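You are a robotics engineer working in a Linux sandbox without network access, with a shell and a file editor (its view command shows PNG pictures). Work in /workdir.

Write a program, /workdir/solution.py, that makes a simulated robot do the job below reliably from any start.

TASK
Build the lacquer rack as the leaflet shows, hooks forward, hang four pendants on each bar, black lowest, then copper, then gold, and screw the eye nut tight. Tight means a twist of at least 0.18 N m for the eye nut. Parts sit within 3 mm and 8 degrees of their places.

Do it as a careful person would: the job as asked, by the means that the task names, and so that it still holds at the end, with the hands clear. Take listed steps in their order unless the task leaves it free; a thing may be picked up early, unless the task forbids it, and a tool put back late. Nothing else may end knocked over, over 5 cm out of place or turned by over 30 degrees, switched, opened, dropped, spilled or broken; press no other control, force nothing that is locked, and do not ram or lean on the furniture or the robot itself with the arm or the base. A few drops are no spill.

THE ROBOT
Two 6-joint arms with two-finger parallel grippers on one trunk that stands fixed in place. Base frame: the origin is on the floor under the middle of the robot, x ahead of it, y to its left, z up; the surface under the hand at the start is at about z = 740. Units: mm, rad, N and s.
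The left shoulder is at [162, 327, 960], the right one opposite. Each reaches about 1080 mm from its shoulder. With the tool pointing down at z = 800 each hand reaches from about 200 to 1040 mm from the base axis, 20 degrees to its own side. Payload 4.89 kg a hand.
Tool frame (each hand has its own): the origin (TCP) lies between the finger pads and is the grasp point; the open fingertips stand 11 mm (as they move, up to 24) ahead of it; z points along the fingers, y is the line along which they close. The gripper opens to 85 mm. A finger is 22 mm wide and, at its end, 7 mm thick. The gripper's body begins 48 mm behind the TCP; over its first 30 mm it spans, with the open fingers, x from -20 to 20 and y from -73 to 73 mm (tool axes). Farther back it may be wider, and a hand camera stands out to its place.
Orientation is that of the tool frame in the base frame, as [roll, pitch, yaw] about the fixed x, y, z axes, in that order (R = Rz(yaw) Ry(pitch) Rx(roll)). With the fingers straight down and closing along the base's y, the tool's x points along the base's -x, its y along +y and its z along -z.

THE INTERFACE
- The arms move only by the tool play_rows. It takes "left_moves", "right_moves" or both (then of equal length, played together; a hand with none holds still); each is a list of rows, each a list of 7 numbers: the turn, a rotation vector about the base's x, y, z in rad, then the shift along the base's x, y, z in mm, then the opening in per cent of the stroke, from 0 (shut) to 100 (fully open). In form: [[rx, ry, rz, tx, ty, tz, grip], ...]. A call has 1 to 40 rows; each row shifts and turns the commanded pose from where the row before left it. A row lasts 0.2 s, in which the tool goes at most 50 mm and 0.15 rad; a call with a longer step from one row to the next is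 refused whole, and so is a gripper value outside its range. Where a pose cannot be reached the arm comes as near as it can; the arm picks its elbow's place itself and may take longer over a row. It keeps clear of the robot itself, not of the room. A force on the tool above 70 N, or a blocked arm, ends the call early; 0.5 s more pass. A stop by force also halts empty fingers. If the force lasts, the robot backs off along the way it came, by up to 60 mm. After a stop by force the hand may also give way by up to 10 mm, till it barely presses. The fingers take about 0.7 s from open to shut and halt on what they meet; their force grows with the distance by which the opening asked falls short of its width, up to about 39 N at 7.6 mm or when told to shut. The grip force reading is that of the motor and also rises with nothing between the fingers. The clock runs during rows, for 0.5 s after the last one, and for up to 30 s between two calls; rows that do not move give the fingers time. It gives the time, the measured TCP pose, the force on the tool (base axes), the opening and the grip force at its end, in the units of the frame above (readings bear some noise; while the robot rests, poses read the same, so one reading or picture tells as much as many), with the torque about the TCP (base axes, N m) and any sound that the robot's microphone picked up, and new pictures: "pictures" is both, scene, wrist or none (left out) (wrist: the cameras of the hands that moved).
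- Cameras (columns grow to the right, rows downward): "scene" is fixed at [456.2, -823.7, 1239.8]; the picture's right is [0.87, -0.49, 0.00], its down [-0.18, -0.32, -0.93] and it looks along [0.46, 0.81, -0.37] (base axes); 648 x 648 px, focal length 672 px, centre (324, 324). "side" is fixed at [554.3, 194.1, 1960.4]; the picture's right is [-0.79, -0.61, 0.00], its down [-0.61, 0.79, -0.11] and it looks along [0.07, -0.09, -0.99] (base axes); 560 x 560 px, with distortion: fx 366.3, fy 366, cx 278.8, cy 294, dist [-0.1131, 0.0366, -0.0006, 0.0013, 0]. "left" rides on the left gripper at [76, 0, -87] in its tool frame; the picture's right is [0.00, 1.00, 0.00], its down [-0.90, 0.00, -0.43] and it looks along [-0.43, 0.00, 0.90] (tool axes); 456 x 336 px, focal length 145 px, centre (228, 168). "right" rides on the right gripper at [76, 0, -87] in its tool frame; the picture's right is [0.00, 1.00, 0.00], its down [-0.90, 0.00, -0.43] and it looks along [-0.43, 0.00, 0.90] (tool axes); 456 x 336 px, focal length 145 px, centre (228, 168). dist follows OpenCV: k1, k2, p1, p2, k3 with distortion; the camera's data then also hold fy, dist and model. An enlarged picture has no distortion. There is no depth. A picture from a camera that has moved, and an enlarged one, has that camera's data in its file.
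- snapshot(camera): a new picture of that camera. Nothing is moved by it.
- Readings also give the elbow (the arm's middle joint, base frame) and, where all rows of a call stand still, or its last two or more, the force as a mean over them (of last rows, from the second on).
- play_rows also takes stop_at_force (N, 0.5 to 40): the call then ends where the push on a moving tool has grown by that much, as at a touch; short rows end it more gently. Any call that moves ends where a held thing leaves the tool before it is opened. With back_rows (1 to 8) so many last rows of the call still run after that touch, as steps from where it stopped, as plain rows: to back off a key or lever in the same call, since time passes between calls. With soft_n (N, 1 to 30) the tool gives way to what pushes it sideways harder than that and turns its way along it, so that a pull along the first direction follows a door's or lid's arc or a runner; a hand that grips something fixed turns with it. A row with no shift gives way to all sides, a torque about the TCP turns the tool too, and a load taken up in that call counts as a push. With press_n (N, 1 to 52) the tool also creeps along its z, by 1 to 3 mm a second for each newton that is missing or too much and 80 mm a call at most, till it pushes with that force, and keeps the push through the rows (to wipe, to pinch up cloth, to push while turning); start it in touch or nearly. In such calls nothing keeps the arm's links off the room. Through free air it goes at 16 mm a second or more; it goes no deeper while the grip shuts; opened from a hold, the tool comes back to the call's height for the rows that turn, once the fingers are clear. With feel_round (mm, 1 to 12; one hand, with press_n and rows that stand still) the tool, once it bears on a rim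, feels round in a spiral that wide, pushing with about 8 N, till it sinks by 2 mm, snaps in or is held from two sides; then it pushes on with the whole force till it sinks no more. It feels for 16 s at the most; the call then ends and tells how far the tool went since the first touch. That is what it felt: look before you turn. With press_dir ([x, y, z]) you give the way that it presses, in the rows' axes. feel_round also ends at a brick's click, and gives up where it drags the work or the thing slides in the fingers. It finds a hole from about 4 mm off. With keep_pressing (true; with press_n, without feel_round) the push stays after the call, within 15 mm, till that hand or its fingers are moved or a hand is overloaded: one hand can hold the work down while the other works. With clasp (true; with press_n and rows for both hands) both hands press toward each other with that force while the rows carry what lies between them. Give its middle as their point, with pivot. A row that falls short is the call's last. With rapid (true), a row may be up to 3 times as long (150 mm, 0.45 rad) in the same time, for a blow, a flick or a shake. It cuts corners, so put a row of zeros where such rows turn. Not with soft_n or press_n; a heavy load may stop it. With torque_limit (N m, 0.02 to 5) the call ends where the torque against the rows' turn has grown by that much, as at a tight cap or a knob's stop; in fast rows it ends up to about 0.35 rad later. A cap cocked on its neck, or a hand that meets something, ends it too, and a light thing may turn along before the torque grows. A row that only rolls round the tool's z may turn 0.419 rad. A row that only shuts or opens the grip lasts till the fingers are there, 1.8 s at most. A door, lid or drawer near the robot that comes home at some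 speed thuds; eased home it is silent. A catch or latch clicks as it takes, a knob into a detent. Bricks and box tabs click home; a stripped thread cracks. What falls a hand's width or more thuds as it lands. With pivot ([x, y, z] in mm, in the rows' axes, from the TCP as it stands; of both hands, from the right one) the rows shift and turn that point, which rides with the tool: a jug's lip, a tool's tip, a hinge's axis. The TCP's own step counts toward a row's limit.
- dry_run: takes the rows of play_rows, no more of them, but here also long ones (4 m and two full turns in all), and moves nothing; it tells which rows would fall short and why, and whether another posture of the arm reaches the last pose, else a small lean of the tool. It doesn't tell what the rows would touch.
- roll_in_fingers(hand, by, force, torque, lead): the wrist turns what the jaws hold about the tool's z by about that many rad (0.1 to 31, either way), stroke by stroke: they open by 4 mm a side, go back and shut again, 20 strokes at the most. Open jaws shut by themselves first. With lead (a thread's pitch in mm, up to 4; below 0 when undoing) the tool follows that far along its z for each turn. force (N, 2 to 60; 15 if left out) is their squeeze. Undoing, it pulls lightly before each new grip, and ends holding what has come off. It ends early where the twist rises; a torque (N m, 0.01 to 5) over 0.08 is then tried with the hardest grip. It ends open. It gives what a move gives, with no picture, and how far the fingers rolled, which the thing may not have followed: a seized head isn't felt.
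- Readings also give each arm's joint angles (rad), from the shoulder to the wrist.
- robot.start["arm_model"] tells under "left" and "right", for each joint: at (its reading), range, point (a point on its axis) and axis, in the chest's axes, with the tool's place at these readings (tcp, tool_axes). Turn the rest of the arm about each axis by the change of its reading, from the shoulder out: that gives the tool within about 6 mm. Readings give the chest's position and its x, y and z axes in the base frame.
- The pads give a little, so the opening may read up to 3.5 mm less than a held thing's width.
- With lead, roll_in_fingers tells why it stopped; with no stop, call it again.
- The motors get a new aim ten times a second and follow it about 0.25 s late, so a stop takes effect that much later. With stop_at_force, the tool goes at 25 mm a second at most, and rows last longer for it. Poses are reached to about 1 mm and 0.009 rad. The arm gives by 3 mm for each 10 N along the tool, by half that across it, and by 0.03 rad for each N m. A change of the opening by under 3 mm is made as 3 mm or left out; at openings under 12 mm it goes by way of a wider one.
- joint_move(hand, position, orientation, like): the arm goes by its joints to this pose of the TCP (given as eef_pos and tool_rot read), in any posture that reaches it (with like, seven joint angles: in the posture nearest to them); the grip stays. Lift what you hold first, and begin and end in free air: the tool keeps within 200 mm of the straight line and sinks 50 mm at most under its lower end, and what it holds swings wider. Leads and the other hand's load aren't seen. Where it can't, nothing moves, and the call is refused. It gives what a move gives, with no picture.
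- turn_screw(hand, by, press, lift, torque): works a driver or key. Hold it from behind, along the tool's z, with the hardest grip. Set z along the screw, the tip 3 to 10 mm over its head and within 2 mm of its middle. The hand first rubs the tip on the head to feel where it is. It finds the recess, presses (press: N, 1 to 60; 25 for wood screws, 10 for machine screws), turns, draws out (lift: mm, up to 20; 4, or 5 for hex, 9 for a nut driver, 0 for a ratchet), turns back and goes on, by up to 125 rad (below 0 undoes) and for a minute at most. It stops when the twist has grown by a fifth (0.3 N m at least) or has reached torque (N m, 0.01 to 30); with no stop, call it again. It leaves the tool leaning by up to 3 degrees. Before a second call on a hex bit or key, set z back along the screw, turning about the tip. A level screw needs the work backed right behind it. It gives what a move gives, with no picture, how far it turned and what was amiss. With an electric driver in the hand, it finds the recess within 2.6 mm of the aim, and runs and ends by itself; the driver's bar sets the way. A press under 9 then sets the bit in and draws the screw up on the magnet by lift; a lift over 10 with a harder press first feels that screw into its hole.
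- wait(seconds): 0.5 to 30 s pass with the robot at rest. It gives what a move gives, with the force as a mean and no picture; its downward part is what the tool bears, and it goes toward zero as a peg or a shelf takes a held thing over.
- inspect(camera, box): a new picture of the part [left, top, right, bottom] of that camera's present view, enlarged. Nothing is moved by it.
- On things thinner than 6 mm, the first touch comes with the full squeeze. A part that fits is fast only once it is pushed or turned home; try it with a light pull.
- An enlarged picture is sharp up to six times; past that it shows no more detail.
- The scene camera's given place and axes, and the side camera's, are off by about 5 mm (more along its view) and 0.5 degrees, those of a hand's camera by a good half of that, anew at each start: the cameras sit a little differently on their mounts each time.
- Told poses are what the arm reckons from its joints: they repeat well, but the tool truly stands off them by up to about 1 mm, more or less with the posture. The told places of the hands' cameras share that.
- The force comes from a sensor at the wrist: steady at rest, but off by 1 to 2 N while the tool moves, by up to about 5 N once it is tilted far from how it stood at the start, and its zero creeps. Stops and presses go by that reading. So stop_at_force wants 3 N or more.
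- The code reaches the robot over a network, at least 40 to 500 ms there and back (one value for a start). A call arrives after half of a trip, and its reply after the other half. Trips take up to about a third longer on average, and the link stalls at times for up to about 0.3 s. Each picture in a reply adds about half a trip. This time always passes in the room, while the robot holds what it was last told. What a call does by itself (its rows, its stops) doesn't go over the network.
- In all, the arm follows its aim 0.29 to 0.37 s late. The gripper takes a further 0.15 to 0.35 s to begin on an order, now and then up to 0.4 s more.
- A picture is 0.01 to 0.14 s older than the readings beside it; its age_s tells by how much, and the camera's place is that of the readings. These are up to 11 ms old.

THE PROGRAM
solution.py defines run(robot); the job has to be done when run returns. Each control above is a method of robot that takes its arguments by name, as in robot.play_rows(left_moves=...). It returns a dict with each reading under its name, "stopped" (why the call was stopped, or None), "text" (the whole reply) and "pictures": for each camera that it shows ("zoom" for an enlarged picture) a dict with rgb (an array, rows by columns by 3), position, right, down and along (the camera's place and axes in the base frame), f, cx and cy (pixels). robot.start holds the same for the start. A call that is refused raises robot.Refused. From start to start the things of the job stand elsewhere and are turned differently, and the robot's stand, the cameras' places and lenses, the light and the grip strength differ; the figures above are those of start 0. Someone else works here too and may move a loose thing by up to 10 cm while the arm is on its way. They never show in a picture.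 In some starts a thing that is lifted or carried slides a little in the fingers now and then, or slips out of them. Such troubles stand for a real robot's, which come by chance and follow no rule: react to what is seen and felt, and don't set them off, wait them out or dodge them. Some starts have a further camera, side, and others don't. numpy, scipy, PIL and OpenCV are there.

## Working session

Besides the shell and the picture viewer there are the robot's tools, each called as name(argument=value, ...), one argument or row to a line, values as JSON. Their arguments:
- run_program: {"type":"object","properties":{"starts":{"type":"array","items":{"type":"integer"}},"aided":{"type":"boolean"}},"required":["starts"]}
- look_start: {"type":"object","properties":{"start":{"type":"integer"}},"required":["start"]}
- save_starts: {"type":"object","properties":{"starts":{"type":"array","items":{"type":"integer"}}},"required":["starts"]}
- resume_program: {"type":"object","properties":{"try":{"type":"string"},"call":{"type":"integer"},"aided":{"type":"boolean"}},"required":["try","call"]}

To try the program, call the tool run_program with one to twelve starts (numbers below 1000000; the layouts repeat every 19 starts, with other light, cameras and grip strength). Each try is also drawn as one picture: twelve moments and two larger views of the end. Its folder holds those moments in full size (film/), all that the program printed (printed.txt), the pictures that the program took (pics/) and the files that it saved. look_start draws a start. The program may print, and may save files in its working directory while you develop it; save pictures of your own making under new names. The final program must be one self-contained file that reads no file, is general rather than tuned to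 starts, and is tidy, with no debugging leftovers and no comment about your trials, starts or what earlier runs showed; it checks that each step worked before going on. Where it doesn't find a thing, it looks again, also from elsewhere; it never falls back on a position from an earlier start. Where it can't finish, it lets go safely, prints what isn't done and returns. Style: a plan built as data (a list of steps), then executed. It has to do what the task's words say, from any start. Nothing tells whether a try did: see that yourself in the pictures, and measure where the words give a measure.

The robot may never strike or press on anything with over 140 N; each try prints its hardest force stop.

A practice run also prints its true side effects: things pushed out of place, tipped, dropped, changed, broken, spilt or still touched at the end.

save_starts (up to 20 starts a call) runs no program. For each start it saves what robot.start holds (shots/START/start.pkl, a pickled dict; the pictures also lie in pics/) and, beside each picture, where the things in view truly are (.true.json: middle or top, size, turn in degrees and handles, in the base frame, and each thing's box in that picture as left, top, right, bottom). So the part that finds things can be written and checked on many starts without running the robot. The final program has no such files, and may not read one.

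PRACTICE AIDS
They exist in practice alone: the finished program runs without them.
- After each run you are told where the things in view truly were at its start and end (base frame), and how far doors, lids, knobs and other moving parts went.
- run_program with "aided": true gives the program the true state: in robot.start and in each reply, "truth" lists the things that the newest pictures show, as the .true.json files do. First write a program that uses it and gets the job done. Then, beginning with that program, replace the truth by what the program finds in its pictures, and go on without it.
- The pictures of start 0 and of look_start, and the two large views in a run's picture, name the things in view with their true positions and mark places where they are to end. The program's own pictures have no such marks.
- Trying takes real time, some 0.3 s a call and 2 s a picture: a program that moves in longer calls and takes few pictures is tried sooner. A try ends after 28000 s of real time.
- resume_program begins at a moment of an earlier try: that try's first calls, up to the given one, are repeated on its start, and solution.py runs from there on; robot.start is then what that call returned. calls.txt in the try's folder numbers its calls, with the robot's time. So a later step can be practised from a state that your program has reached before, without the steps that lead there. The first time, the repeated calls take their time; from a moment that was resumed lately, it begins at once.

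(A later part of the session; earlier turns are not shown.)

```bash
cd /workdir; cat dev/src/40_fit.py dev/src/45_survey.py dev/src/50_world.py
```

```text
# ---------------------------------------------------------------- fitting a shape to pictures

OPPONENT = np.array([[0.33, 0.33, 0.33], [1.6, -1.6, 0], [0.5, 0.9, -1.4]], np.float32)


def freedoms(frame=None, **spread):
    """Ways in which a pose may be off, as rows (shift, turn): x, y, z in mm and rx, ry, rz in degrees."""
    axes = np.eye(3) if frame is None else frame
    rows = [np.r_[size * axes[:, "xyz".index(name)], 0, 0, 0] if len(name) == 1 else
            np.r_[0, 0, 0, np.radians(size) * axes[:, "xyz".index(name[1])]] for name, size in spread.items()]
    return np.array(rows)


def outline(shape, pose, view, others=()):
    """The visible outline: its points, their outward normals in the picture, and which are of the shape's colour."""
    eye = pose.inverse() @ view.camera.p
    loops = [(piece.contour(eye), piece.middle, 1, piece in shape.coloured) for piece in shape.pieces]
    loops += [(np.stack([rim, np.roll(rim, 1, 0)], 1), rim.mean(0), -1, True) for rim in shape.holes]
    found = []
    for edges, middle, outward, coloured in loops:
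        if not len(edges):
            continue
        ends = np.clip(view.project(pose @ edges), -600, 1000)
        run = np.r_[0, np.cumsum(np.linalg.norm(ends[:, 1] - ends[:, 0], axis=1) + 1e-6)]
        spacing = max(2.0, run[-1] / 220)
        where = np.interp(np.arange(spacing / 2, run[-1], spacing), run, np.arange(len(run)))
        a, b = edges[where.astype(int)].transpose(1, 0, 2)
        normal = unit(np.cross(b - a, a - eye))
        normal *= outward * np.sign(((a - middle) * normal).sum(1))[:, None]
        found.append(np.c_[a + (where % 1)[:, None] * (b - a), normal, np.full((len(a), 2), (coloured, outward))])
    found = np.vstack(found)
    found = found[view.frames(view.project(pose @ found[:, :3]), 3)]
    points, normals = pose @ found[:, :3], found[:, 3:6] @ pose.R.T
    beside = points + 0.4 * normals
    hidden = shape.hides(pose, view.camera.p, beside, 10.0) & (found[:, 7] > 0) | view.behind_hand(beside)
    for other, place in others:
        hidden |= other.hides(place, view.camera.p, beside, 0.99)
    return points[~hidden], unit(normals @ view.camera.R[:, :2])[~hidden], found[~hidden, 6] > 0


def edge_profile(view, colour, points, normals, coloured, steps):
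    """The strength of colour edges along each normal, and how well each suits the rim of that colour."""
    lines = view.project(points)[:, None] + steps[:, None] * normals[:, None]
    shift = normals[:, None]
    strength = np.linalg.norm((sample(view.rgb, lines + shift) - sample(view.rgb, lines - shift)) @ OPPONENT.T, axis=-1)
    strength /= (sample(view.rgb, lines + 4 * shift) + sample(view.rgb, lines - 4 * shift)).mean(-1) / 2 + 15
    inside, outside = (sample(view.likeness(colour), lines + side * shift) for side in (-1.5, 2.0))
    suits = np.where(coloured[:, None], (0.2 + 0.8 * inside) * (1 - 0.6 * outside), 0.6)
    return strength, suits * ramp(strength, 0.04, 0.22) * view.frames(lines)


@dataclass
class Fit:
    pose: Pose
    match: float = 0.0   # how much of the outline of the shape's colour lies on suitable edges
    extra: float = 0.0   # the same for the other pieces
    count: int = 0       # how many points of the outline were in view

    @property
    def score(self):
        return self.match + self.extra / 2


def fit(shape, colour, pose, views, free, others=()):
    """Moves a pose within its freedoms till the shape's outline lies on the edges in the views."""
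    start, offset, result = pose, np.zeros(len(free)), Fit(pose)
    for scale in (1.0, 0.45, 0.2, 0.08, 0, 0):
        pose, rows = start.nudged(offset @ free), []
        for view in views:
            points, normals, coloured = outline(shape, pose, view, others)
            if coloured.sum() >= 8:
                moved = points + 0.01 * (free[:, None, :3] + np.cross(free[:, None, 3:], points - pose.p))
                slopes = ((view.project(moved) - view.project(points)) * normals).sum(-1).T / 0.01
                rows.append((view, points, normals, coloured, slopes))
        if not rows:
            return Fit(start)
        if scale:
            trials = scale * scatter(len(free), 700)
            score = np.zeros(len(trials))
            for view, points, normals, coloured, slopes in rows:
                swing = scale * np.linalg.norm(slopes, axis=1)
                reach = int(min(2.5 * swing.max(), 150)) + 2
                _, table = edge_profile(view, colour, points, normals, coloured, np.arange(-reach, reach + 1.0))
                slack = 0.08 * len(free) * np.median(swing)
                table = ndimage.maximum_filter1d(table, 2 * int(slack / 2) + 1)
                table = ndimage.gaussian_filter1d(table, 0.5 + slack / 2)
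                index = np.clip(np.rint(slopes @ trials.T).astype(int) + reach, 0, 2 * reach)
                score += np.take_along_axis(table, index, 1).sum(0)
            offset = offset + trials[np.argmax(score * (1 - 0.01 * ((offset + trials) ** 2).sum(1)))]
            continue
        steps, gathered = np.arange(-3, 3.01, 0.25), []
        for view, points, normals, coloured, slopes in rows:
            strength, table = edge_profile(view, colour, points, normals, coloured, steps)
            best = np.argmax(table * np.sqrt(strength) * np.exp(-steps ** 2 / 12), 1)
            strength = strength * (np.abs(steps - steps[best, None]) <= 1.01)
            peak = np.maximum(strength - 0.7 * strength.max(1, keepdims=True), 0)
            gathered.append(np.c_[peak @ steps / (peak.sum(1) + 1e-9), table[np.arange(len(best)), best], coloured, slopes])
        miss, trust, coloured, slopes = np.split(np.vstack(gathered), (1, 2, 3), 1)
        # One more unknown widens the whole outline, as blur and exposure do.
        slopes, step = np.c_[slopes, np.ones(len(slopes))], np.zeros(len(free) + 1)
        for _ in range(4):
            left = miss[:, 0] - slopes @ step
            weights = trust[:, 0] / (1 + (left / 1.5) ** 2) ** 2 * min(1, 60 / len(left))
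            step += np.linalg.solve(slopes.T @ (slopes * weights[:, None]) + np.eye(len(step)),
                                    slopes.T @ (weights * left) - np.r_[offset, 0] - step)
        offset = offset + step[:-1]
        hits, coloured = trust[:, 0] * ramp(np.abs(left), 2.5, 1.0), coloured[:, 0] > 0
        result = Fit(start.nudged(offset @ free), hits[coloured].mean(),
                     hits[~coloured].sum() / (np.sum(~coloured) + 5) / 0.6, int(coloured.sum()))
    return result


# ---------------------------------------------------------------- finding things on the bench

CELL = 2.5
BENCH = np.stack(np.meshgrid(np.arange(200, 1200, CELL), np.arange(-660, 660, CELL), [TABLE], indexing="ij"), -1)[:, :, 0]


@dataclass
class Rest:
    """A way in which a kind of thing lies on the bench."""
    name: str
    pose: Pose            # the thing's frame when its middle is over the origin, at yaw zero
    yaw_step: float       # how finely its top view must be turned to find it
    twins: tuple = (0,)   # turns that give nearly the same top view


RESTS = {
    "stocked stand": [Rest("upright", Pose(), 6)],
    "foot": [Rest("upright", Pose((-25, 0, 0)), 6, (0, 180))],
    "bar": [Rest("upright", Pose(), 3, (0, 180))],
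    "sleeve": [Rest("upright", Pose(), 360), Rest("lying", Pose((-27, 0, 13), turn(Y, 90)), 15)],
    "nut": [Rest("lying", Pose((-17, 0, 16.5), turn(Y, 108.6)), 30, tuple(range(0, 360, 45))),
            Rest("upright", Pose(), 360, (0, 45, 90, 135))],
    "pendant": [Rest("lying", Pose((0, 0, 1.5), turn(Y, -90)), 360, tuple(range(0, 360, 60)))],
}
PENDANT_TINTS = {"black": (0.03, -0.15, -1.75), "copper": (0.53, 0.27, -0.85), "gold": (0.11, 0.62, -0.68)}


def bench_colour(views):
    """The commonest colour that a camera sees in the bench's plane."""
    seen = []
    for view in views:
        pixels, shown = view.shows(BENCH[100:320:4, 80:-80:4].reshape(-1, 3))
        seen.append(log_colours(sample(view.rgb, pixels[shown])))
    seen = np.vstack(seen)
    seen = seen[(seen[:, RED] > 0.03) & (seen[:, YELLOW] > 0.15)]
    near = (np.abs(seen - np.median(seen, 0)) < (0.08, 0.15, 1.0)).all(1)
    return np.median(seen[near], 0)


def top_view(views, colours, height):
    """How much the bench looks like these colours from above, at a height over it."""
    points = BENCH + height * Z
    total, weight = np.zeros((2, *BENCH.shape[:2]), np.float32)
    for view in views:
        pixels, shown = view.shows(points)
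        steep = shown * np.abs(unit(points - view.camera.p)[..., 2]) ** 4
        total += steep * sample(np.max([view.likeness(colour) for colour in colours], 0), pixels)
        weight += steep
    return total / (weight + 0.02)


def likely_places(views, shape, colours, rest, area, count):
    """The places (x, y, yaw) within an area where the top view looks most like the shape."""
    bodies = [rest.pose @ piece.corners for piece in shape.coloured]
    corners = np.vstack(bodies)
    picture = top_view(views, colours, (corners[:, 2].max() + corners[:, 2].min()) / 2)
    half = int(np.linalg.norm(corners[:, :2], axis=1).max() / CELL) + 8
    yaws, scores = np.arange(0, 180, rest.yaw_step), []
    for yaw in yaws:
        stamp = np.zeros((2 * half + 1, 2 * half + 1), np.uint8)
        for body in bodies:
            cells = (body @ turn(Z, yaw).T)[:, 1::-1] / CELL + half
            cv2.fillConvexPoly(stamp, cv2.convexHull((cells * 16).astype(np.int32)), 1, shift=4)
        away = ndimage.distance_transform_edt(stamp == 0)
        around = (away > 2) & (away < 7)
        scores.append(cv2.filter2D(picture, -1, stamp / stamp.sum() - around / around.sum()))
    best = np.max(scores, 0) * area
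    peaks = np.argwhere((best == ndimage.maximum_filter(best, 11)) & (best > 0.08))
    peaks = sorted(map(tuple, peaks), key=lambda cell: -best[cell])[:count]
    return [(*BENCH[cell][:2], yaws[np.argmax([score[cell] for score in scores])]) for cell in peaks]


def spot(views, kind, colour, rest, x, y, yaw, others=(), spread=4.0):
    """The best fit of a thing that rests near a place, among the twins of its rest."""
    shape, place = SHAPES[kind], vec(x, y, TABLE + 15)
    views = [view for view in views if view.frames(view.project(place), -20) and unit(view.camera.p - place)[2] > 0.5]
    views = sorted(views, key=lambda view: np.linalg.norm(view.camera.p - place) / view.focal)[:4]
    size = np.linalg.norm((rest.pose @ shape.corners)[:, :2], axis=1).max()
    free = freedoms(x=spread, y=spread, rz=np.degrees(spread / size) * 1.2)
    if kind == "sleeve" and rest.name == "upright":
        free = free[:2]
    fits = [fit(shape, colour, flat(x, y, yaw + twin) @ rest.pose, views, free, others) for twin in rest.twins]
    return max(fits, key=lambda found: found.score)


def search(views, kind, colour, area, count, others=(), rests=None):
    """Fits of the things of a kind that the views show within an area, the best first."""
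    colours = [colour, *PENDANT_TINTS] if kind == "stocked stand" else [colour]
    found = [spot(views, kind, colour, rest, *place, others) for rest in rests or RESTS[kind]
             for place in likely_places(views, SHAPES[kind], colours, rest, area, count)]
    distinct = []
    for one in sorted(found, key=lambda one: -one.score):
        skin = one.pose @ SHAPES[kind].skin
        if all(SHAPES[kind].distance(other.pose.inverse() @ skin) > 0 for other in distinct):
            distinct.append(one)
    return distinct


def pendant_colour(views, pose):
    """The colour of the pendant that stands in a slot, or None if none is seen there."""
    face = np.array([(0, y, z) for y in (-19, -15, -11, 11, 15, 19) for z in range(0, 17, 4) if math.hypot(y, z) < 22])
    seen = [np.zeros((0, 3))]
    for view in views:
        ray = unit(pose.inverse() @ view.camera.p)
        if abs(ray[0]) > 0.2 and ray[2] > 0.6:
            pixels, shown = view.shows(pose @ face)
            shown &= ~SHAPES["pendant"].hides(pose @ Pose(36 * np.sign(ray[0]) * X), view.camera.p, pose @ face)
            seen.append(sample(view.tint, pixels[shown]))
    seen = np.vstack(seen)
    if len(seen) < 10:
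        return None
    misses = {colour: np.linalg.norm((np.median(seen, 0) - tint) * (1, 0.7, 0.35)) for colour, tint in PENDANT_TINTS.items()}
    colour = min(misses, key=misses.get)
    return colour if misses[colour] < 0.27 else None


# ---------------------------------------------------------------- what is on the bench

KIT = (("foot", "slate", 1), ("bar", "green", 3), ("sleeve", "white", 3), ("nut", "gold", 1),
       ("pendant", "black", 4), ("pendant", "copper", 4), ("pendant", "gold", 4))
GOOD_MATCH = 0.6
SITE_A, SITE_B, SITE_C = 255, 470, 30
FLOOR, LEVELS = BENCH[::3, ::3], np.arange(0, 330, 3 * CELL)
# What the work needs of the bench round the foot and round a stand, each in its own frame.
WORK_AREA = box((-50, 105), (-150, 150), (0, 60))
STAND_AREA = box((-125, 125), (-55, 55), (0, 20))


@dataclass(eq=False)
class Thing:
    kind: str
    colour: str
    pose: Pose
    seat: Pose = None   # its place in the foot's frame, once it is a part of the rack

    @property
    def shape(self):
        return SHAPES[self.kind]

    @property
    def name(self):
        return f"{self.colour} pendant" if self.kind == "pendant" else self.kind


def overlap(a, b):
    return (np.linalg.norm(a.pose.p - b.pose.p) < 300
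            and a.shape.distance(a.pose.inverse() @ (b.pose @ b.shape.skin), 1.0) < -1.0)


def carve(views, things):
    """Which cells of the space over the floor plan the clutter may fill.

    It ends where a view sees through to bare wood or to a known thing. It is tall only where the views agree
    on its colour, or where it is broad and reaches out of the pictures."""
    space = FLOOR[:, :, None] + LEVELS[:, None] * Z
    skins = np.vstack([thing.pose @ thing.shape.skin for thing in things] + [np.zeros((0, 3))])
    solid, seen = np.ones(space.shape[:3], bool), np.zeros(space.shape[:3], int)
    from_above, from_anywhere = np.full((2, *space.shape[:3], 4), -9, np.float32)
    for view in views:
        known = view.depths(skins)
        clear = cv2.medianBlur(((view.likeness("wood") > 0.4) | (known > 0)).astype(np.float32), 3)
        clear = cv2.erode(clear, np.ones((3, 3), np.uint8))
        hues = cv2.erode(np.dstack([view.tint[..., :2], -view.tint[..., :2]]), np.ones((5, 5), np.uint8))
        (pixels, shown), rays = view.shows(space), space - view.camera.p
        depth, steep = np.linalg.norm(rays, axis=-1), unit(rays)[..., 2] < -0.55
        hidden = sample(cv2.dilate(known, np.ones((3, 3), np.uint8)), np.rint(pixels))
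        shown &= (steep | (LEVELS < 200)) & ((hidden == 0) | (depth < hidden + 25))
        solid[shown] &= sample(clear, pixels[shown]) < 0.5
        for bounds, chosen in ((from_above, shown & steep), (from_anywhere, shown)):
            bounds[chosen] = np.maximum(bounds[chosen], sample(hues, pixels[chosen]))
        seen += shown & steep
    clash_above, clash = ((bounds[..., :2] + bounds[..., 2:]).max(-1) > 0.2 for bounds in (from_above, from_anywhere))
    tops = solid[..., :1] * solid * (LEVELS + LEVELS[1])
    agreed = (tops * np.logical_and.accumulate(solid & ((seen >= 2) & ~clash | (LEVELS < 70)), 2)).max(2)
    unseen = (tops * ~np.logical_or.accumulate(clash_above & (LEVELS > 110), 2)).max(2)
    broad = ndimage.grey_opening(unseen * (unseen > 115), 11, mode="nearest")
    return solid & (LEVELS < np.maximum(agreed, broad)[..., None])


class World:
    """The things of the job, the clutter round them and the free bench between."""

    def __init__(self):
        self.things, self.clutter, self.elbow_room = [], np.zeros((0, 3)), None

    def all(self, kind):
        return [thing for thing in self.things if thing.kind == kind]

    @property
    def foot(self):
        return self.all("foot")[0]

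    @property
    def rack(self):
        return [thing for thing in self.things if thing.seat]

    @property
    def loose(self):
        return [thing for thing in self.things if not thing.seat and thing.kind not in ("foot", "stand")]

    def count(self, kind, colour):
        return sum(thing.colour == colour for thing in self.all(kind))

    def lacking(self):
        return [f"{colour} {kind}" for kind, colour, count in KIT if self.count(kind, colour) < count]

    def free_round(self, points):
        """How far the bench is free of clutter round each point."""
        return ndimage.map_coordinates(self.elbow_room, ((points - FLOOR[0, 0])[:, :2] / (3 * CELL)).T, order=0)

    @property
    def site(self):
        """Where the rack is built: before the stands, where both hands reach its top. The foot keeps its heading."""
        if self.foot.seat:
            return self.foot.pose
        x, y, _ = np.mean([stand.pose.p for stand in self.all("stand")], 0)
        middle = vec(max(x - SITE_A, SITE_B) - SITE_C * self.foot.pose.R[0, 0], np.clip(y, -130, 130), TABLE)
        sites = [Pose(middle + (dx, dy, 0), self.foot.pose.R) for dx in (0, 20, 40) for dy in (0, -30, 30)]
        return max(sites, key=lambda site: min(self.free_round(site @ WORK_AREA).min(), 15))

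    @property
    def work_space(self):
        """The room that the rack needs at its site, and the foot on its way there."""
        return Shape([self.site @ WORK_AREA, np.vstack([pose @ (PLATE * (1, 1, 3)) for pose in (self.foot.pose, self.site)])])

    def shift_rack(self, pose):
        """Gives the foot a new pose, and all that sits on it too."""
        change = pose @ self.foot.pose.inverse()
        for thing in {self.foot, *self.rack}:
            thing.pose = change @ thing.pose

    def around(self, thing):
        """The shapes and poses of the things that may hide a thing."""
        return [(other.shape, other.pose) for other in self.things
                if other is not thing and np.linalg.norm(other.pose.p[:2] - thing.pose.p[:2]) < 260]

    def add(self, thing):
        if not any(overlap(other, thing) for other in self.things):
            self.things.append(thing)

    def read(self, views):
        """Finds all that is not a part of the rack yet."""
        self.things = self.rack
        rack = [(thing.shape, thing.pose) for thing in self.things]
        wood = ndimage.binary_opening(top_view(views, ["wood"], 0) > 0.5, np.ones((9, 9)))
        area = ndimage.binary_closing(np.logical_or.accumulate(wood, 0), np.ones((1, 61)), border_value=1)
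        for stand in search(views, "stocked stand", "brown", area, 4, rack)[:2]:
            if stand.score > GOOD_MATCH:
                self.things.append(Thing("stand", "brown", stand.pose))
                for x in SLOTS:
                    pose = stand.pose @ Pose((x, 0, SLOT_HEIGHT))
                    if colour := pendant_colour(views, pose):
                        self.things.append(Thing("pendant", colour, pose))
        for kind, colour, count in KIT:
            for found in search(views, kind, colour, area, 4 * count, rack) if self.count(kind, colour) < count else ():
                if found.match > GOOD_MATCH and self.count(kind, colour) < count:
                    self.add(Thing(kind, colour, found.pose))
        area = ndimage.binary_erosion(area[::3, ::3], iterations=2, border_value=1)
        solid = carve(views, self.things) & area[..., None]
        self.elbow_room = ndimage.distance_transform_edt(area & ~solid[..., 0]) * 3 * CELL
        solid = ndimage.maximum_filter(solid, (2, 2, 1))
        cells = np.argwhere(solid & ~ndimage.binary_erosion(solid, border_value=1))
        self.clutter = FLOOR[0, 0] + cells * 3 * CELL - (CELL, CELL, 0)
```

```bash
cd /workdir; cat dev/src/55_space.py dev/src/60_moves.py
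```

```text
# ---------------------------------------------------------------- keeping clear

TRAVEL_ROOM = 15.0
BLOCKED = -100.0
ROW_SHIFT, ROW_TURN = 45.0, 0.125

# Places of the right hand (x, y, z, yaw, lean, roll); the left one mirrors them. The first is also where they wait.
LOOKOUTS = ((500, -410, 1050, 0, 0, 0), (510, -160, 1050, 0, 0, 0), (680, -190, 1050, 75, 45, 0),
            (730, -160, 1050, 0, 0, 0), (720, -430, 1050, 0, 0, 0), (880, -430, 1080, 0, 20, -140),
            (860, -170, 1080, 15, 20, -140))
LOOKOUT_SHIFTS = ((0, 0, 0), (-45, -35, 10), (-20, 25, 25))


def lookout(hand, place, shift=(0, 0, 0)):
    x, y, z, yaw, lean, roll = place
    mirror = -SIDE[hand]
    return Pose((vec(x, y, z) + shift) * (1, mirror, 1), tool(mirror * yaw, lean, mirror * roll))


def home(hand):
    return lookout(hand, LOOKOUTS[0])


def link_balls(hand, pose):
    """Middles and radii of balls that enclose the arm from the elbow to the gripper, or None out of reach."""
    posture = arm_posture(hand, pose)
    if posture is None:
        return None
    (elbow, forearm, knee, wrist), along = posture[1], pose.R[:, 2]
    side, step = unit(knee - forearm), unit(wrist - knee)
    rods = [(elbow, forearm, 14, 45), (forearm - 20 * side, knee + 10 * side, 8, 44),
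            (knee - 12 * step, wrist + 12 * step, 6, 44), (wrist - 20 * along, wrist + 70 * along, 5, 44)]
    return (np.vstack([np.linspace(a, b, count) for a, b, count, _ in rods]),
            np.concatenate([np.full(count, radius) for *_, count, radius in rods]))


def chart(hand, pose):
    """A tool pose as place, lean and yaw. Straight lines in these numbers keep the wrist within its range."""
    axis = np.cross(-Z, pose.R[:, 2])
    lean = unit(axis + 1e-12) * math.atan2(np.linalg.norm(axis), -pose.R[2, 2])
    yaw = heading(-Rotation.from_rotvec(-lean).apply(pose.R[:, 0]))
    posture = arm_posture(hand, pose, slack=0.15)
    unwound = -SIDE[hand] * np.degrees(posture[0][0] - posture[0][5]) if posture else 0.0
    return np.r_[pose.p, lean[:2], np.radians(unwound + wrap(yaw - unwound))]


def unchart(place):
    return Pose(place[:3], Rotation.from_rotvec(np.r_[place[3:5], 0]).as_matrix() @ tool(np.degrees(place[5])))


def rows_between(a, b):
    return np.maximum(np.linalg.norm((b - a)[..., :3], axis=-1) / ROW_SHIFT, np.linalg.norm((b - a)[..., 3:], axis=-1) / ROW_TURN)


@dataclass
class Load:
    """A shape that rides with the tool."""
    shape: Shape
    pose: Pose


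class Space:
    """What one arm has to keep clear of: the bench, all on it and the other arm."""

    def __init__(self, world, hand, other_pose, without=None, extra=()):
        balls, radii = link_balls(OTHER[hand], other_pose)
        spokes = np.vstack([np.eye(3), -np.eye(3)])[:, None] * (radii[:, None] + 30)
        clouds = [world.clutter, (balls + spokes).reshape(-1, 3), other_pose @ (1.3 * hand_shape(85).corners), *extra]
        clouds += [thing.pose @ thing.shape.skin for thing in world.things if thing is not without]
        points = np.vstack(clouds)
        self.hand, self.points = hand, points[np.argsort(points[:, 0])]
        self.tall = cKDTree(thin_out(points[points[:, 2] > TABLE + 30], 8.0))

    def distance(self, shape, pose, limit):
        corners = pose @ shape.corners
        low, high = corners.min(0) - limit, corners.max(0) + limit
        near = self.points[slice(*np.searchsorted(self.points[:, 0], (low[0], high[0])))]
        near = near[(near[:, 1] > low[1]) & (near[:, 1] < high[1]) & (near[:, 2] > low[2]) & (near[:, 2] < high[2])]
        return shape.distance((near - pose.p) @ pose.R, limit)

    def room(self, pose, gap, load=None, limit=TRAVEL_ROOM):
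        """How near arm, hand and load come to anything, up to a limit. Fingers and load may come near the bench."""
        links = link_balls(self.hand, pose)
        if links is None:
            return BLOCKED
        (balls, radii), hand = links, hand_shape(round(gap))
        corners, fingers = pose @ hand.corners, hand.corners[:, 2] > -30
        x, y, _ = np.vstack([corners, balls[14:] - radii[14:, None] * X]).T
        if corners[fingers, 2].min() < TABLE + 0.5 or ((x < TRUNK_FRONT) & (np.abs(y) < TRUNK_SIDE)).any():
            return BLOCKED
        room = min(limit, corners[~fingers, 2].min() - TABLE, (balls[:, 2] - radii).min() - TABLE - 10,
                   (self.tall.query(balls, distance_upper_bound=120)[0] - radii).min() - 8)
        room = self.distance(hand, pose, room)
        return self.distance(load.shape, pose @ load.pose, room) if load else room

    def along(self, poses, gap):
        """The least room of the empty hand on the straight stretches through some poses."""
        room = TRAVEL_ROOM
        for a, b in zip(poses, poses[1:]):
            for share in np.linspace(1, 0, int(np.linalg.norm(b.p - a.p) / 25) + 2):
                room = self.room(Pose(a.p + share * (b.p - a.p), a.R), gap, limit=room)
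                if room <= 0:
                    return room
        return room

    def route(self, start, goal, gap, load, margin):
        """The poses at the corners of the quickest way to a goal that keeps a margin, or None."""
        @functools.lru_cache(maxsize=None)
        def room(place):
            return self.room(unchart(np.array(place)), gap, load, margin)

        def passable(a, b):
            need = max(min(room(a), room(b)) - 1.5, -3)
            count = int(3 * rows_between(np.array(a), np.array(b))) + 1
            order = sorted(range(1, count), key=lambda i: -(i & -i))
            return all(room(tuple(np.add(a, np.subtract(b, a) * i / count))) >= need for i in order)

        def exits(place):
            back, inwards = -unchart(place).R[:, 2], unit((ARM_BASE[self.hand] - place[:3]) * (1, 1, 0))
            rises = [0, 35, 80, 140] + [rise for rise in vec(1030, 1090) - place[2] if rise > 160 or 0 < rise < 70]
            shifts = [rise * Z for rise in rises] + [70 * back, 160 * back, 100 * inwards + 50 * Z, 200 * inwards + 120 * Z]
            return [place + np.r_[shift, 0, 0, 0] for shift in shifts]

        a, b = chart(self.hand, start), chart(self.hand, goal)
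        ways_out, ways_in = exits(a), exits(b)
        stops = [np.r_[u[:3] + rise * Z, v[3:]] for u, v in ((a, b), (b, a)) for rise in (35, 90)]
        stops += [np.r_[x, SIDE[self.hand] * y, z, turned_to] for x in (380, 560, 740) for y in (-100, 120, 330)
                  for z in (930, 1080) for turned_to in (a[3:], b[3:], (a + b)[3:] / 2)]
        places = np.array([b, *ways_in, *ways_out, *stops])
        first_out, to_go = 1 + len(ways_in), rows_between(places, b)
        queue = [(rows_between(a, places[i]) + to_go[i], i, [tuple(a)]) for i in range(first_out, first_out + len(ways_out))]
        heapq.heapify(queue)
        reached = set()
        while queue:
            cost, i, way = heapq.heappop(queue)
            place = tuple(places[i])
            if i in reached or i and room(place) < margin or not passable(way[-1], place):
                continue
            way = way + [place] * (place != way[-1])
            if i == 0:
                return [unchart(np.array(place)) for place in way[1:]] or [goal]
            reached.add(i)
            costs = cost - to_go[i] + rows_between(places[i], places) + 1.5 + to_go
            for j in set(range(i >= first_out, len(places))) - reached:
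                heapq.heappush(queue, (costs[j], j, way))
        return None


# ---------------------------------------------------------------- grips and moves

APPROACH = 75.0
LEAST_ROOM = 1.5
FINISHED_RACK = Piece(box((-10, 35), (-140, 140), (0, POST_TOP))).skin(8.0)


@dataclass(eq=False)
class Grip:
    pose: Pose       # the tool in the thing's frame
    width: float     # of the thing between the pads, or None where it will turn as the fingers shut
    opening: float   # on the way in and out
    cost: float = 0.0
    sink: float = 0.0   # how much lower the fingertips feel for what the thing lies on


def grip_at(point, rotation, behind_tips, width, opening, cost=0.0, aside=0.0):
    """A grip that has a point of the thing some way behind the fingertips."""
    in_tool = vec(aside, 0, fingertip(width or 20) - behind_tips)
    return Grip(Pose(point - rotation @ in_tool, rotation), width, opening, cost)


def pinches():
    """Grips from any side on the nut as it lies; across the ring they stay above it."""
    lying = RESTS["nut"][0].pose
    grips = []
    for yaw, lean, roll in itertools.product(range(0, 360, 15), (0, 25, 33, 38, 42, 52), (0, 180)):
        askew, R = abs(wrap(2 * yaw)) / 2, tool(yaw, lean, roll)
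        lowest = max(3 * math.cos(math.radians(lean)) + 8 * math.sin(math.radians(lean)), 9 if lean == 0 else 0)
        point = lying @ vec(0, 0, 5.5)
        point[2] = max(point[2], lowest + (14 if askew > 40 else 3))
        grip = grip_at(point, R, 9 if lean == 0 else 3, None, 38 if askew < 20 else 46, askew / 10 + lean / 25)
        grips.append(Grip(lying.inverse() @ grip.pose, grip.width, grip.opening, grip.cost))
    return grips


def rim_grip(spin, lean, roll, cost):
    """A grip across a pendant that lies flat, with the lowest corners of the pads; `lean` is from its face."""
    corner = 0 if lean == 90 else -11 * math.cos(math.radians(roll))
    grip = grip_at(turn(X, spin) @ (0.7, 0, 1), turn(X, spin) @ tool(180, lean, roll), 0, 50, 60, cost, corner)
    return replace(grip, sink=3.5)


ROLLS = (0, 180)
# For each kind: the grips that can fit it to the rack, then those that can bring it to where the former work.
GRIPS = {
    "foot": [[grip_at((0, 0, 70), tool(yaw, lean), 10, width, 36, width - 8 + (lean - 40) / 4)
              for yaw, width in ((90, 8), (-90, 8), (0, 16), (180, 16)) for lean in (40, 48)]],
    "sleeve": [[grip_at((0, 0, 36), tool(0, lean, roll), depth, 26, 42, cost)
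                for lean, roll, depth, cost in ((40, 0, 10, 0), (48, 0, 10, 2), (54, 180, 10, 4), (48, 0, 3, 5), (56, 0, 4, 5))],
               [grip_at((0, 0, 36), tool(0, lean, roll), 6 - (lean == 70), 26, 38, abs(wrap(4 * lean)) / 80)
                for lean in (0, 20, 40, 54, 70, 90) for roll in ROLLS]],
    "bar": [[grip_at((0, 0, 14.5), tool(yaw, 40), 6.5, 22, 38) for yaw in (90, -90)],
            [grip_at((0, 0, 12), tool(yaw, lean, roll), 4.5 if lean else 9, 22, 36, lean / 20)
             for yaw in (90, -90) for lean in (0, 20, 40) for roll in ROLLS] +
            [grip_at((18, y, 9.5), tool(180, lean), 0, 5, 21, 5 + abs(lean - 35) / 4) for y in HOOKS[:2] for lean in (25, 35, 42)]],
    "pendant": [[grip_at((0, 0, 0), tool(180, lean, roll), 4.5, 50, 60, cost, aside=6 if roll else -6)
                 for lean, roll, cost in ((15, 0, 0), (24, 0, 3), (8, 0, 4), (17, 180, 5), (6, 180, 6), (-8, 180, 7))] +
                [rim_grip(spin, lean, 0, 6 + abs(spin) / 10 + (60 - lean) / 10) for spin in (0, -20, 20) for lean in (60, 50)],
                [rim_grip(spin, lean, roll, (90 - lean) / 10) for spin in range(0, 360, 20)
                 for lean, roll in ((90, 0), (70, 0), (70, 180), (52, 0))]],
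    "nut": [[grip_at((0, 0, 4.5), tool(90), 0, 26, 44)],
            [grip_at((0, 0, 5), tool(0, 65.6, 180), 4, 26, 46), grip_at((0, 0, 5), tool(0, 56.6), 4, 26, 46, 2)] +
            [grip_at((0, 0, 4 + lean / 6), tool(90, lean, roll), 0, 26, 44, lean / 20) for lean in (0, 20, 40) for roll in ROLLS],
            pinches()],
}
SPINS = [Pose(R=turn(Z, yaw)) for yaw in range(0, 360, 15)]
# The turns that leave a kind of thing looking the same.
TWINS = {"foot": SPINS[:1], "bar": SPINS[:1], "pendant": SPINS[::12], "nut": SPINS[::12],
         "sleeve": SPINS + [Pose(SLEEVE_LENGTH * Z, turn(X, 180)) @ spin for spin in SPINS]}
LIFT = {"pendant": 55.0, "foot": 12.0}
ALMOST_UPRIGHT = Pose(R=turn(Y, 13))


def backed(pose, distance):
    return pose + -distance * pose.R[:, 2]


def levelled(kind, R):
    """The nearest turn in which a thing rests on the bench."""
    up = max((R @ twin.R @ rest.pose.R[2] for rest in RESTS[kind] for twin in TWINS[kind]), key=lambda up: up[2])
    return turn(np.cross(up, Z) + 1e-9, angle(up, Z)) @ R


def way_in(kind, seat):
    """The poses through which a thing comes to its seat in the rack."""
    if kind == "pendant":
        hole = ((75, 15), (44, 14.5), (33, 13), (21, 4), (20.5, -2.5))
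        return [seat @ Pose(vec(forward, 0, height - EYE_HEIGHT) - HUNG) for forward, height in hole]
    return [seat + (LIFT["foot"] if kind == "foot" else TABLE + STUD_TOP + 4 - seat.p[2]) * Z, seat]


def way_out(kind, pose):
    """Where the hand goes when it has let go of a thing in the rack."""
    if kind == "pendant":
        return pose + (20 * Z - 50 * unit(pose.R[:, 2] * (1, 1, 0)))
    return backed(pose, APPROACH)


@dataclass(eq=False)
class Move:
    thing: Thing
    hand: str
    grip: Grip
    twin: Pose           # the turn of the thing's frame that the grip refers to
    score: float
    target: Pose = None  # where the thing is to go
    origin: Pose = None  # where it was gripped
    held: Pose = None    # the thing in the tool's frame, once it is gripped


def strain(hand, pose):
    """A cost for postures near the arm's limits."""
    joints = arm_posture(hand, pose)[0]
    return 3 * ramp(np.minimum(joints - JOINT_LOW, JOINT_HIGH - joints), 0.5, 0).max()


class Planner:
    """Chooses hand, grip and target for one thing."""

    def __init__(self, world, thing, rack_finished=False):
        self.world, self.thing, self.kind, self.site = world, thing, thing.kind, world.site
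        extra = [self.site @ FINISHED_RACK] * rack_finished
        self.spaces = {hand: Space(world, hand, home(OTHER[hand]), thing, extra) for hand in HANDS}

    def later(self):
        return Planner(self.world, self.thing, rack_finished=True)

    def pick_room(self, hand, grip, pose):
        """The room for gripping the thing at a pose, or for leaving it there."""
        at, space = pose @ grip.pose, self.spaces[hand]
        if at.R[2, 2] > -0.5:
            return BLOCKED
        room = space.room(at, grip.width or 20)
        if room >= LEAST_ROOM:
            room = min(room, space.along([backed(at, APPROACH), at], grip.opening))
        if room >= LEAST_ROOM:
            room = space.room(at + LIFT.get(self.kind, 20) * Z, grip.width or 20, limit=room)
        return room

    def picks(self, grips, pose):
        for hand, grip, twin in itertools.product(HANDS, grips, TWINS[self.kind]):
            room = self.pick_room(hand, grip, pose @ twin)
            if room >= LEAST_ROOM:
                score = min(room, 12) - grip.cost - strain(hand, pose @ twin @ grip.pose)
                yield Move(self.thing, hand, grip, twin, score - (SIDE[hand] * pose.p[1] < 0))

    def best_picks(self, grips):
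        return sorted(self.picks(grips, self.thing.pose), key=lambda move: -move.score)

    def seatings(self, hand, grip, seat):
        """Scores and poses of the ways to bring the thing to its seat with a grip."""
        space = self.spaces[hand]
        for twin in SPINS if self.kind in ("sleeve", "nut") else SPINS[:1]:
            sliding = [self.thing.pose + LIFT["foot"] * Z] if self.kind == "foot" else []
            poses = [pose @ twin @ grip.pose for pose in sliding + way_in(self.kind, seat)]
            room = space.along(poses, grip.width)
            if room >= LEAST_ROOM:
                room = min(room, space.along([way_out(self.kind, poses[-1]), poses[-1]], grip.opening))
            if room >= LEAST_ROOM:
                facing = abs(wrap(np.degrees(chart(hand, poses[0])[5])))
                yield min(room, 12) - max(strain(hand, pose) for pose in poses) - facing / 60, seat @ twin

    def direct(self, seat):
        """The best move that takes the thing from where it is to its seat, or None."""
        moves, seatings = [], {}
        for move in self.best_picks(GRIPS[self.kind][0]):
            key = move.hand, move.grip
            if key not in seatings:
                seatings[key] = max(self.seatings(move.hand, move.grip, seat), key=lambda pair: pair[0], default=None)
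                if seatings[key]:
                    score, target = seatings[key]
                    way = np.linalg.norm((target.p - self.thing.pose.p)[:2])
                    moves.append(replace(move, score=move.score + score - way / 80, target=target))
        return max(moves, key=lambda move: move.score, default=None)

    def free_places(self, lie, avoid):
        """Poses on free bench that the work doesn't need, for the thing as it is turned in `lie`, the nearest first."""
        taken = [thing.pose @ thing.shape.skin for thing in self.world.things if thing is not self.thing]
        taken += [stand.pose @ Piece(STAND_AREA).skin(8.0) for stand in self.world.all("stand")]
        taken += [piece.skin(8.0) for piece in self.world.work_space.pieces]
        taken = np.vstack(taken + [thing.pose.p + Piece(turned((100, 0), (100, 9))).skin(8.0) for thing in avoid])
        away = cKDTree(thin_out(taken[:, :2], 5.0)).query(FLOOR[..., :2], distance_upper_bound=100)[0]
        away = np.minimum(away, self.world.elbow_room - 20)
        outline_ = thin_out((self.thing.shape.skin @ lie.T)[:, :2], 10.0)
        middles = FLOOR[::4, ::4][away[::4, ::4] > 30]
        places = []
        for yaw in range(0, 360, 30):
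            cells = (middles[:, None, :2] + outline_ @ turn(Z, yaw)[:2, :2].T - FLOOR[0, 0, :2]) / (3 * CELL)
            room = ndimage.map_coordinates(away, np.moveaxis(cells, -1, 0), order=0).min(1)
            cost = np.linalg.norm(middles - self.thing.pose.p, axis=1) + abs(wrap(yaw)) / 3 - 4 * np.minimum(room, 50)
            places += [(c, Pose(middle, turn(Z, yaw) @ lie)) for c, middle, r in zip(cost, middles, room) if r > 24]
        return [pose for _, pose in sorted(places, key=lambda pair: pair[0])]

    def resting(self, pose, grip):
        """The pose raised or lowered till the thing, or else a finger, comes down on the bench."""
        lowest = min((pose @ self.thing.shape.corners)[:, 2].min(),
                     (pose @ grip.pose @ hand_shape(round(grip.width or 20)).corners)[:, 2].min() - 1)
        return pose + (TABLE - lowest) * Z

    @functools.lru_cache(maxsize=None)
    def fits(self, hand, grip):
        """Whether a hand can bring the thing to the rack with a grip."""
        return self.kind != "bar" or any(self.seatings(hand, grip, self.site @ Pose((PLATE_TOP + SLEEVE_LENGTH) * Z)))

    def handy(self, pose, level=0):
        """Whether a grip of a level will work well on the thing at a pose, however far the rack has grown."""
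        return any(pick.score > 8 and self.fits(pick.hand, pick.grip) for pick in self.later.picks(GRIPS[self.kind][level], pose))

    def relocation(self, level, avoid=()):
        """A move with grips of a level to a free place, far from some things, where the level before works; or None."""
        stand_up = self.kind == "nut" and level == 1 and self.thing.pose.R[2, 2] < 0.5
        picks = self.best_picks(GRIPS[self.kind][level])
        for move in [move for move in picks if move in [other for other in picks if other.hand == move.hand][:3]]:
            lie = ALMOST_UPRIGHT.R if stand_up else levelled(self.kind, (self.thing.pose @ move.twin).R)
            for place in self.free_places(lie, avoid)[:1500]:
                target = self.resting(place, move.grip)
                if arm_posture(move.hand, target @ move.grip.pose, slack=-0.2) is None:
                    continue
                rest = flat(*target.p[:2]) if stand_up else target
                if self.pick_room(move.hand, move.grip, target) >= 7 and self.handy(rest, level - 1):
                    return replace(move, target=target)
        return None
```

```bash
cd /workdir; cat dev/src/70_arm.py; sed -n 1,230p dev/src/80_job.py
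```

```text
# ---------------------------------------------------------------- the arms in motion

STROKE = 85.0
FINEST_PIXEL = 0.3   # mm; the shapes aren't known any better


class Trouble(Exception):
    """A step didn't go as it should; it is tried again after a new look."""


class Arm:
    """One arm with its gripper and camera."""

    def __init__(self, robot, hand, readings):
        self.robot, self.hand, self.readings = robot, hand, readings
        self.lens = robot.start["pictures"][hand]
        self.opening, self.mount, self.calibration, self.bench = STROKE, NOMINAL_MOUNT, 0.0, None

    @property
    def pose(self):
        turned_by = Rotation.from_euler("xyz", self.readings[f"{self.hand}_tool_rot"])
        return Pose(self.readings[f"{self.hand}_eef_pos"], turned_by.as_matrix())

    @property
    def gap(self):
        return self.readings[f"{self.hand}_finger_gap"]

    def call(self, control, **arguments):
        """Runs a control of the robot and tells why it stopped, if it did."""
        try:
            reply = getattr(self.robot, control)(**arguments)
        except self.robot.Refused as refusal:
            raise Trouble(f"{control} was refused: {refusal}") from None
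        self.readings.update(reply)
        return reply["stopped"]

    def row(self, step=np.zeros(6)):
        return [*map(float, step[3:]), *map(float, step[:3]), min(100.0, 100 * self.opening / STROKE)]

    def rows(self, poses, pace=1.0, pause=True):
        """Rows that lead through poses on straight stretches."""
        rows, here = [], self.pose
        for pose in poses:
            a, b = chart(self.hand, here), chart(self.hand, pose)
            for place in np.linspace(a, b, int(rows_between(a, b) / pace) + 2)[1:]:
                rows.append(self.row(here.step_to(unchart(place))))
                here = unchart(place)
            rows += [self.row()] * pause
        return rows

    def play(self, rows, **options):
        for first in range(0, len(rows), 40):
            if stopped := self.call("play_rows", **{f"{self.hand}_moves": rows[first:first + 40]}, **options):
                return stopped
        return None

    def go(self, poses, pace=1.0):
        """Moves through free air."""
        stopped = self.play(self.rows(poses, pace))
        if stopped or np.linalg.norm(self.pose.p - poses[-1].p) > 12:
            raise Trouble(f"the {self.hand} hand didn't get there: {stopped or 'out of reach'}")

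    def feel(self, poses, force, pace=0.25):
        """Moves gently, up to a touch."""
        return self.play(self.rows(poses, pace, pause=False), stop_at_force=force)

    def press(self, force, **options):
        """Creeps on till the tool pushes with a force."""
        return self.play([self.row()] * 5, press_n=force, **options)

    def set_opening(self, opening):
        self.opening = opening
        self.play([self.row()])

    def enlarge(self, box_):
        return self.robot.inspect(camera=self.hand, box=[int(round(edge)) for edge in box_])["pictures"]["zoom"]

    def view(self, box_):
        return View(self.enlarge(box_), self.pose @ self.mount, self.pose, self.gap, self.bench)

    def look(self, points, margin=12.0):
        """A view that is enlarged round some points."""
        local = (self.pose @ self.mount).inverse() @ points
        depth = np.maximum(local[:, 2:], 20)
        pixels = np.vstack([(local[:, :2] + side * margin) / depth for side in (-1, 1)])
        pixels = np.clip(pixels * self.lens["f"] + (self.lens["cx"], self.lens["cy"]), 0, PICTURE_SIZE)
        finest = min(6.0, np.median(depth) / FINEST_PIXEL / self.lens["f"])
        size = PICTURE_SIZE * min(1.0, max(1 / finest, *(np.ptp(pixels, axis=0) / PICTURE_SIZE)))
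        corner = np.clip((pixels.min(0) + pixels.max(0) - size) / 2, 0, PICTURE_SIZE - size)
        return self.view([*corner, *(corner + size)])

    def calibrate(self):
        """Finds the camera's place on the hand; the fingers must be open."""
        mount, quality = calibrate_mount(self.enlarge((114, 140, 342, 308)))
        if quality > self.calibration:
            self.mount, self.calibration = mount, quality


# ---------------------------------------------------------------- the job

TIGHT = 0.28
TRIES = 7
# How far a thing may be from its seat and still count as seated, in the form of `freedoms`.
PLAY = {"sleeve": dict(x=1.5, y=1.5, z=1.5), "bar": dict(x=0.7, y=0.7, z=1.5, rx=1, rz=1),
        "pendant": dict(x=1.5, y=1.5, z=2.5, rx=2, ry=3, rz=4), "nut": dict(x=0.7, y=0.7, z=1.5)}


class Job:
    """Carries out the steps of the plan."""

    def __init__(self, robot):
        readings = dict(robot.start)
        self.arms = {hand: Arm(robot, hand, readings) for hand in HANDS}
        self.world, self.surveys = World(), 0
        self.carrying = None   # the move whose thing is in a hand
        self.fitting = None    # the thing and seat of a fitting that has begun and isn't checked yet

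    # ------------------------------------------------ getting about

    def space(self, hand, without=None):
        return Space(self.world, hand, self.arms[OTHER[hand]].pose, without)

    def travel(self, arm, goal, opening=None, first=(), move=None):
        """Takes a free way to a pose after some fixed first poses, with the thing of a move in the hand or empty."""
        gap = arm.gap if opening is None else opening
        load = move and Load(move.thing.shape, move.held)
        space, start = self.space(arm.hand, move and move.thing), (arm.pose, *first)[-1]
        way = space.route(start, goal, gap, load, TRAVEL_ROOM) or space.route(start, goal, gap, load, TRAVEL_ROOM / 3)
        if way is None:
            raise Trouble(f"there is no free way for the {arm.hand} hand")
        if opening is not None:
            arm.opening = opening
        arm.go([*first, *way])

    def park(self, hand):
        if np.linalg.norm(self.arms[hand].pose.p - home(hand).p) > 15:
            self.travel(self.arms[hand], home(hand))

    def move_both(self, poses):
        rows = {hand: self.arms[hand].rows([poses[hand]]) for hand in HANDS}
        length = max(map(len, rows.values()))
        moves = {f"{hand}_moves": rows[hand] + [self.arms[hand].row()] * (length - len(rows[hand])) for hand in HANDS}
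        if stopped := self.arms["left"].call("play_rows", **moves):
            raise Trouble(f"the hands didn't get to their lookouts: {stopped}")

    # ------------------------------------------------ looking

    def survey(self):
        """Views of the whole bench by both hands, from other places each time."""
        shift = LOOKOUT_SHIFTS[self.surveys % len(LOOKOUT_SHIFTS)]
        self.surveys += 1
        views = {hand: [] for hand in HANDS}
        for arm in self.arms.values():
            arm.opening = STROKE
        for place in LOOKOUTS:
            self.move_both({hand: lookout(hand, place, shift) for hand in HANDS})
            for hand, arm in self.arms.items():
                if arm.calibration < 0.75:
                    arm.calibrate()
                views[hand].append(arm.view((85, 0, 370, 210)))
        for place in LOOKOUTS[-2], LOOKOUTS[0]:
            self.move_both({hand: lookout(hand, place) for hand in HANDS})
        for hand, arm in self.arms.items():
            arm.bench = bench_colour(views[hand])
            for view in views[hand]:
                view.camera, view.bench = view.hand_pose @ arm.mount, arm.bench
        return views["left"] + views["right"]

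    def refit(self, thing, views, free, least=0.5):
        """Measures a thing anew and tells whether it was seen."""
        found = fit(thing.shape, thing.colour, thing.pose, views, free, self.world.around(thing))
        if found.match >= least:
            thing.pose = found.pose
        return found.match >= least

    def see_resting(self, arm, thing, spread=3.0):
        """Measures a thing that rests on the bench or in its slot."""
        size = np.linalg.norm(thing.shape.corners[:, :2], axis=1).max()
        free = freedoms(x=spread, y=spread, rz=min(np.degrees(spread / size), 2 * spread))
        if thing.kind == "pendant" and abs(thing.pose.R[2, 0]) < 0.3:
            free = freedoms(thing.pose.R, x=1.5, y=2, z=0.5, rx=3, ry=2)
        elif thing.kind == "sleeve" and abs(thing.pose.R[2, 2]) > 0.5:
            free = free[:2]
        return self.refit(thing, [arm.look(thing.pose @ thing.shape.corners, 10 + 2 * spread)], free)

    def see_held(self, move):
        """Measures where a thing sits between the fingers now."""
        arm, thing = self.arms[move.hand], move.thing
        if arm.gap < move.grip.width - 4:
            raise Trouble(f"the {thing.name} has left the fingers")
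        thing.pose = arm.pose @ move.held
        free = freedoms(arm.pose.R, x=1.5, z=1.5, ry=2.5)
        if thing.kind in ("nut", "pendant"):
            free = np.vstack([free, freedoms(thing.pose.R, **{"rz" if thing.kind == "nut" else "rx": 3})])
        self.refit(thing, [arm.look(thing.pose @ thing.shape.corners)], free, 0.35)
        move.held = arm.pose.inverse() @ thing.pose

    def see_post(self, arm, thing):
        """How far the post's top stands from where it is believed to be."""
        foot = self.world.foot
        view = arm.look(foot.pose @ box((-8, 8), (-8, 8), (POST_TOP - 25, STUD_TOP)))
        others = [(other.shape, other.pose) for other in {thing, *self.world.rack} - {foot}]
        across = unit(np.cross(Z, foot.pose.p - view.camera.p))
        free = np.array([np.r_[1.5 * across, 0, 0, 0], np.r_[0.7 * Z, 0, 0, 0]])
        found = fit(SHAPES["post"], "steel", foot.pose, [view], free, others)
        return (found.pose.p - foot.pose.p) * (1, 1, 0) * (found.match > 0.25)

    def see_seated(self, thing, seat, views):
        """Enters a thing in the rack if the views show it at a seat, and tells whether they do."""
        pose = self.world.foot.pose @ seat
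        thing.pose = Pose(pose.p, thing.pose.R) if thing.kind == "nut" else pose
        thing.seat = seat if self.refit(thing, views, freedoms(pose.R, **PLAY[thing.kind]), 0.35) else None
        return bool(thing.seat)

    def measure_rack(self, spread=2.0):
        """Measures the foot and its post from both sides."""
        foot, whole, close = self.world.foot, [], []
        for hand in sorted(HANDS, key=lambda hand: np.linalg.norm(self.arms[hand].pose.p - foot.pose.p)):
            arm, top = self.arms[hand], foot.pose @ box((-8, 8), (-8, 8), (POST_TOP - 30, STUD_TOP))
            self.park(OTHER[hand])
            self.travel(arm, backed(Pose(top.mean(0) + 45 * Z, tool(-45 * SIDE[hand], 30)), 70), 60)
            whole.append(arm.look(foot.pose @ foot.shape.corners, 10 + 2 * spread))
            close.append(arm.look(top, 10 + 2 * spread))
        stack = [(thing.shape, thing.pose) for thing in self.world.rack if thing is not foot]
        found = fit(foot.shape, foot.colour, foot.pose, whole, freedoms(x=spread, y=spread, rz=spread / 2), stack)
        post = fit(SHAPES["post"], "steel", found.pose, close, freedoms(x=1, y=1), stack)
        if found.match < 0.5:
            raise Trouble("the foot isn't where it should be")
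        self.world.shift_rack(post.pose if post.match > 0.25 else found.pose)

    def view_rack(self):
        """A view of the whole rack by each hand, from the side."""
        foot, views = self.world.foot.pose, []
        for hand in HANDS:
            arm, space = self.arms[hand], Space(self.world, hand, home(OTHER[hand]))
            yaws = sorted(range(-30, 100, 10), key=lambda yaw: abs(yaw - 45) / 100 - abs(turn(Z, -SIDE[hand] * yaw)[:, 0] @ foot.R[:, 0]))
            poses = [Pose(foot.p + turn(Z, -SIDE[hand] * yaw) @ (-120, 0, 270), tool(-SIDE[hand] * yaw, 45)) for yaw in yaws]
            if pose := next((pose for pose in poses if space.room(pose, STROKE) >= TRAVEL_ROOM), None):
                self.park(OTHER[hand])
                self.travel(arm, pose, STROKE)
                views.append(arm.look(foot @ box((0, 20), (-140, 140), (PLATE_TOP, STUD_TOP))))
        return views

    # ------------------------------------------------ picking up and putting down

    def pick(self, move):
        arm, thing, grip = self.arms[move.hand], move.thing, move.grip
        self.park(OTHER[move.hand])
        thing.pose = thing.pose @ move.twin
        self.travel(arm, backed(thing.pose @ grip.pose, APPROACH), grip.opening)
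        if not self.see_resting(arm, thing):
            raise Trouble(f"the {thing.name} isn't where it was")
        at = thing.pose @ grip.pose
        arm.feel([backed(at, APPROACH - 25), at] + [at + -grip.sink * Z] * bool(grip.sink), 10)
        arrived = np.linalg.norm(arm.pose.p - at.p) < 2.5 + grip.sink
        if arrived:
            arm.set_opening(0)
        if not arrived or (abs(arm.gap - grip.width) > 3.5 if grip.width else arm.gap < 4):
            arm.set_opening(grip.opening)
            arm.go([backed(at, APPROACH)], 0.5)
            raise Trouble(f"the fingers missed the {thing.name}" if arrived else f"something is in the way at the {thing.name}")
        move.held = grip.pose.inverse() + (at.p - arm.pose.p) @ at.R * (1, 0, 1)
        move.origin, self.carrying = thing.pose, move

    def carry(self, move, pose):
        arm = self.arms[move.hand]
        lift = max(0.0, move.origin.p[2] + LIFT.get(move.thing.kind, 20) - (arm.pose @ move.held).p[2])
        self.travel(arm, pose @ move.held.inverse(), first=[arm.pose + lift * Z] * bool(lift), move=move)

    def let_go(self, move):
        arm = self.arms[move.hand]
        move.thing.pose = arm.pose @ move.held
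        arm.set_opening(move.grip.opening)
        self.carrying = None

    def set_down(self, move, pose):
        """Carries a thing to a pose on the bench and leaves it there."""
        arm, at = self.arms[move.hand], pose @ move.held.inverse()
        self.carry(move, pose + LIFT.get(move.thing.kind, 20) * Z)
        arm.feel([at + -1.0 * Z], 10)
        if arm.pose.p[2] > at.p[2] + 5:
            raise Trouble(f"something is under the {move.thing.name}")
        arm.go([arm.pose + 0.7 * Z])
        self.let_go(move)
        arm.go([backed(arm.pose, APPROACH)])
        move.thing.pose = pose

    def relocate(self, move):
        arm, thing = self.arms[move.hand], move.thing
        self.pick(move)
        self.set_down(move, move.target)
        if thing.kind == "nut":
            near = np.linalg.norm((BENCH - move.target.p)[..., :2], axis=-1) < 55
            view = arm.look(move.target.p[None], 60)
            found = [one for one in search([view], "nut", "gold", near, 2, self.world.around(thing)) if one.match > 0.55]
            thing.pose = found[0].pose if found else thing.pose
        else:
            thing.pose = thing.pose + (TABLE - (thing.pose @ thing.shape.corners)[:, 2].min()) * Z
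            found = self.see_resting(arm, thing, 4)
        if not found:
            raise Trouble(f"the {thing.name} didn't stay where it was put")

    def bring_nearer(self, things):
        """Moves one of some things to a free place from which it is easier to take, or else what blocks it."""
        beside = [other for other in self.world.loose if other.kind != "pendant" and other not in things
                  and min(other.shape.distance(other.pose.inverse() @ thing.pose.p[None], 100) for thing in things) < 100]
        for group, avoid in ((things, ()), (beside, things)):
            for level, thing in itertools.product((1, 2), group):
                if level < len(GRIPS[thing.kind]) and (move := Planner(self.world, thing).relocation(level, avoid)):
                    return self.relocate(move)
        raise Trouble(f"no grip on the {things[0].name} is free")

    # ------------------------------------------------ fitting things to the rack

    def aim(self, move, aside):
        """Brings a thing near the stud and measures both. Gives the tool's poses over the stud and at the seat."""
        over, seat = way_in(move.thing.kind, move.target)
        self.carry(move, over + aside)
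        self.see_held(move)
        shift = self.see_post(self.arms[move.hand], move.thing)
        return (over + shift) @ move.held.inverse(), (seat + shift) @ move.held.inverse()

    def thread(self, move):
        """Slides a sleeve or a bar down the post."""
        arm, thing = self.arms[move.hand], move.thing
        over, seat = self.aim(move, move.target.R @ (-24, 0, 6) if thing.kind == "bar" else 3 * Z)
```

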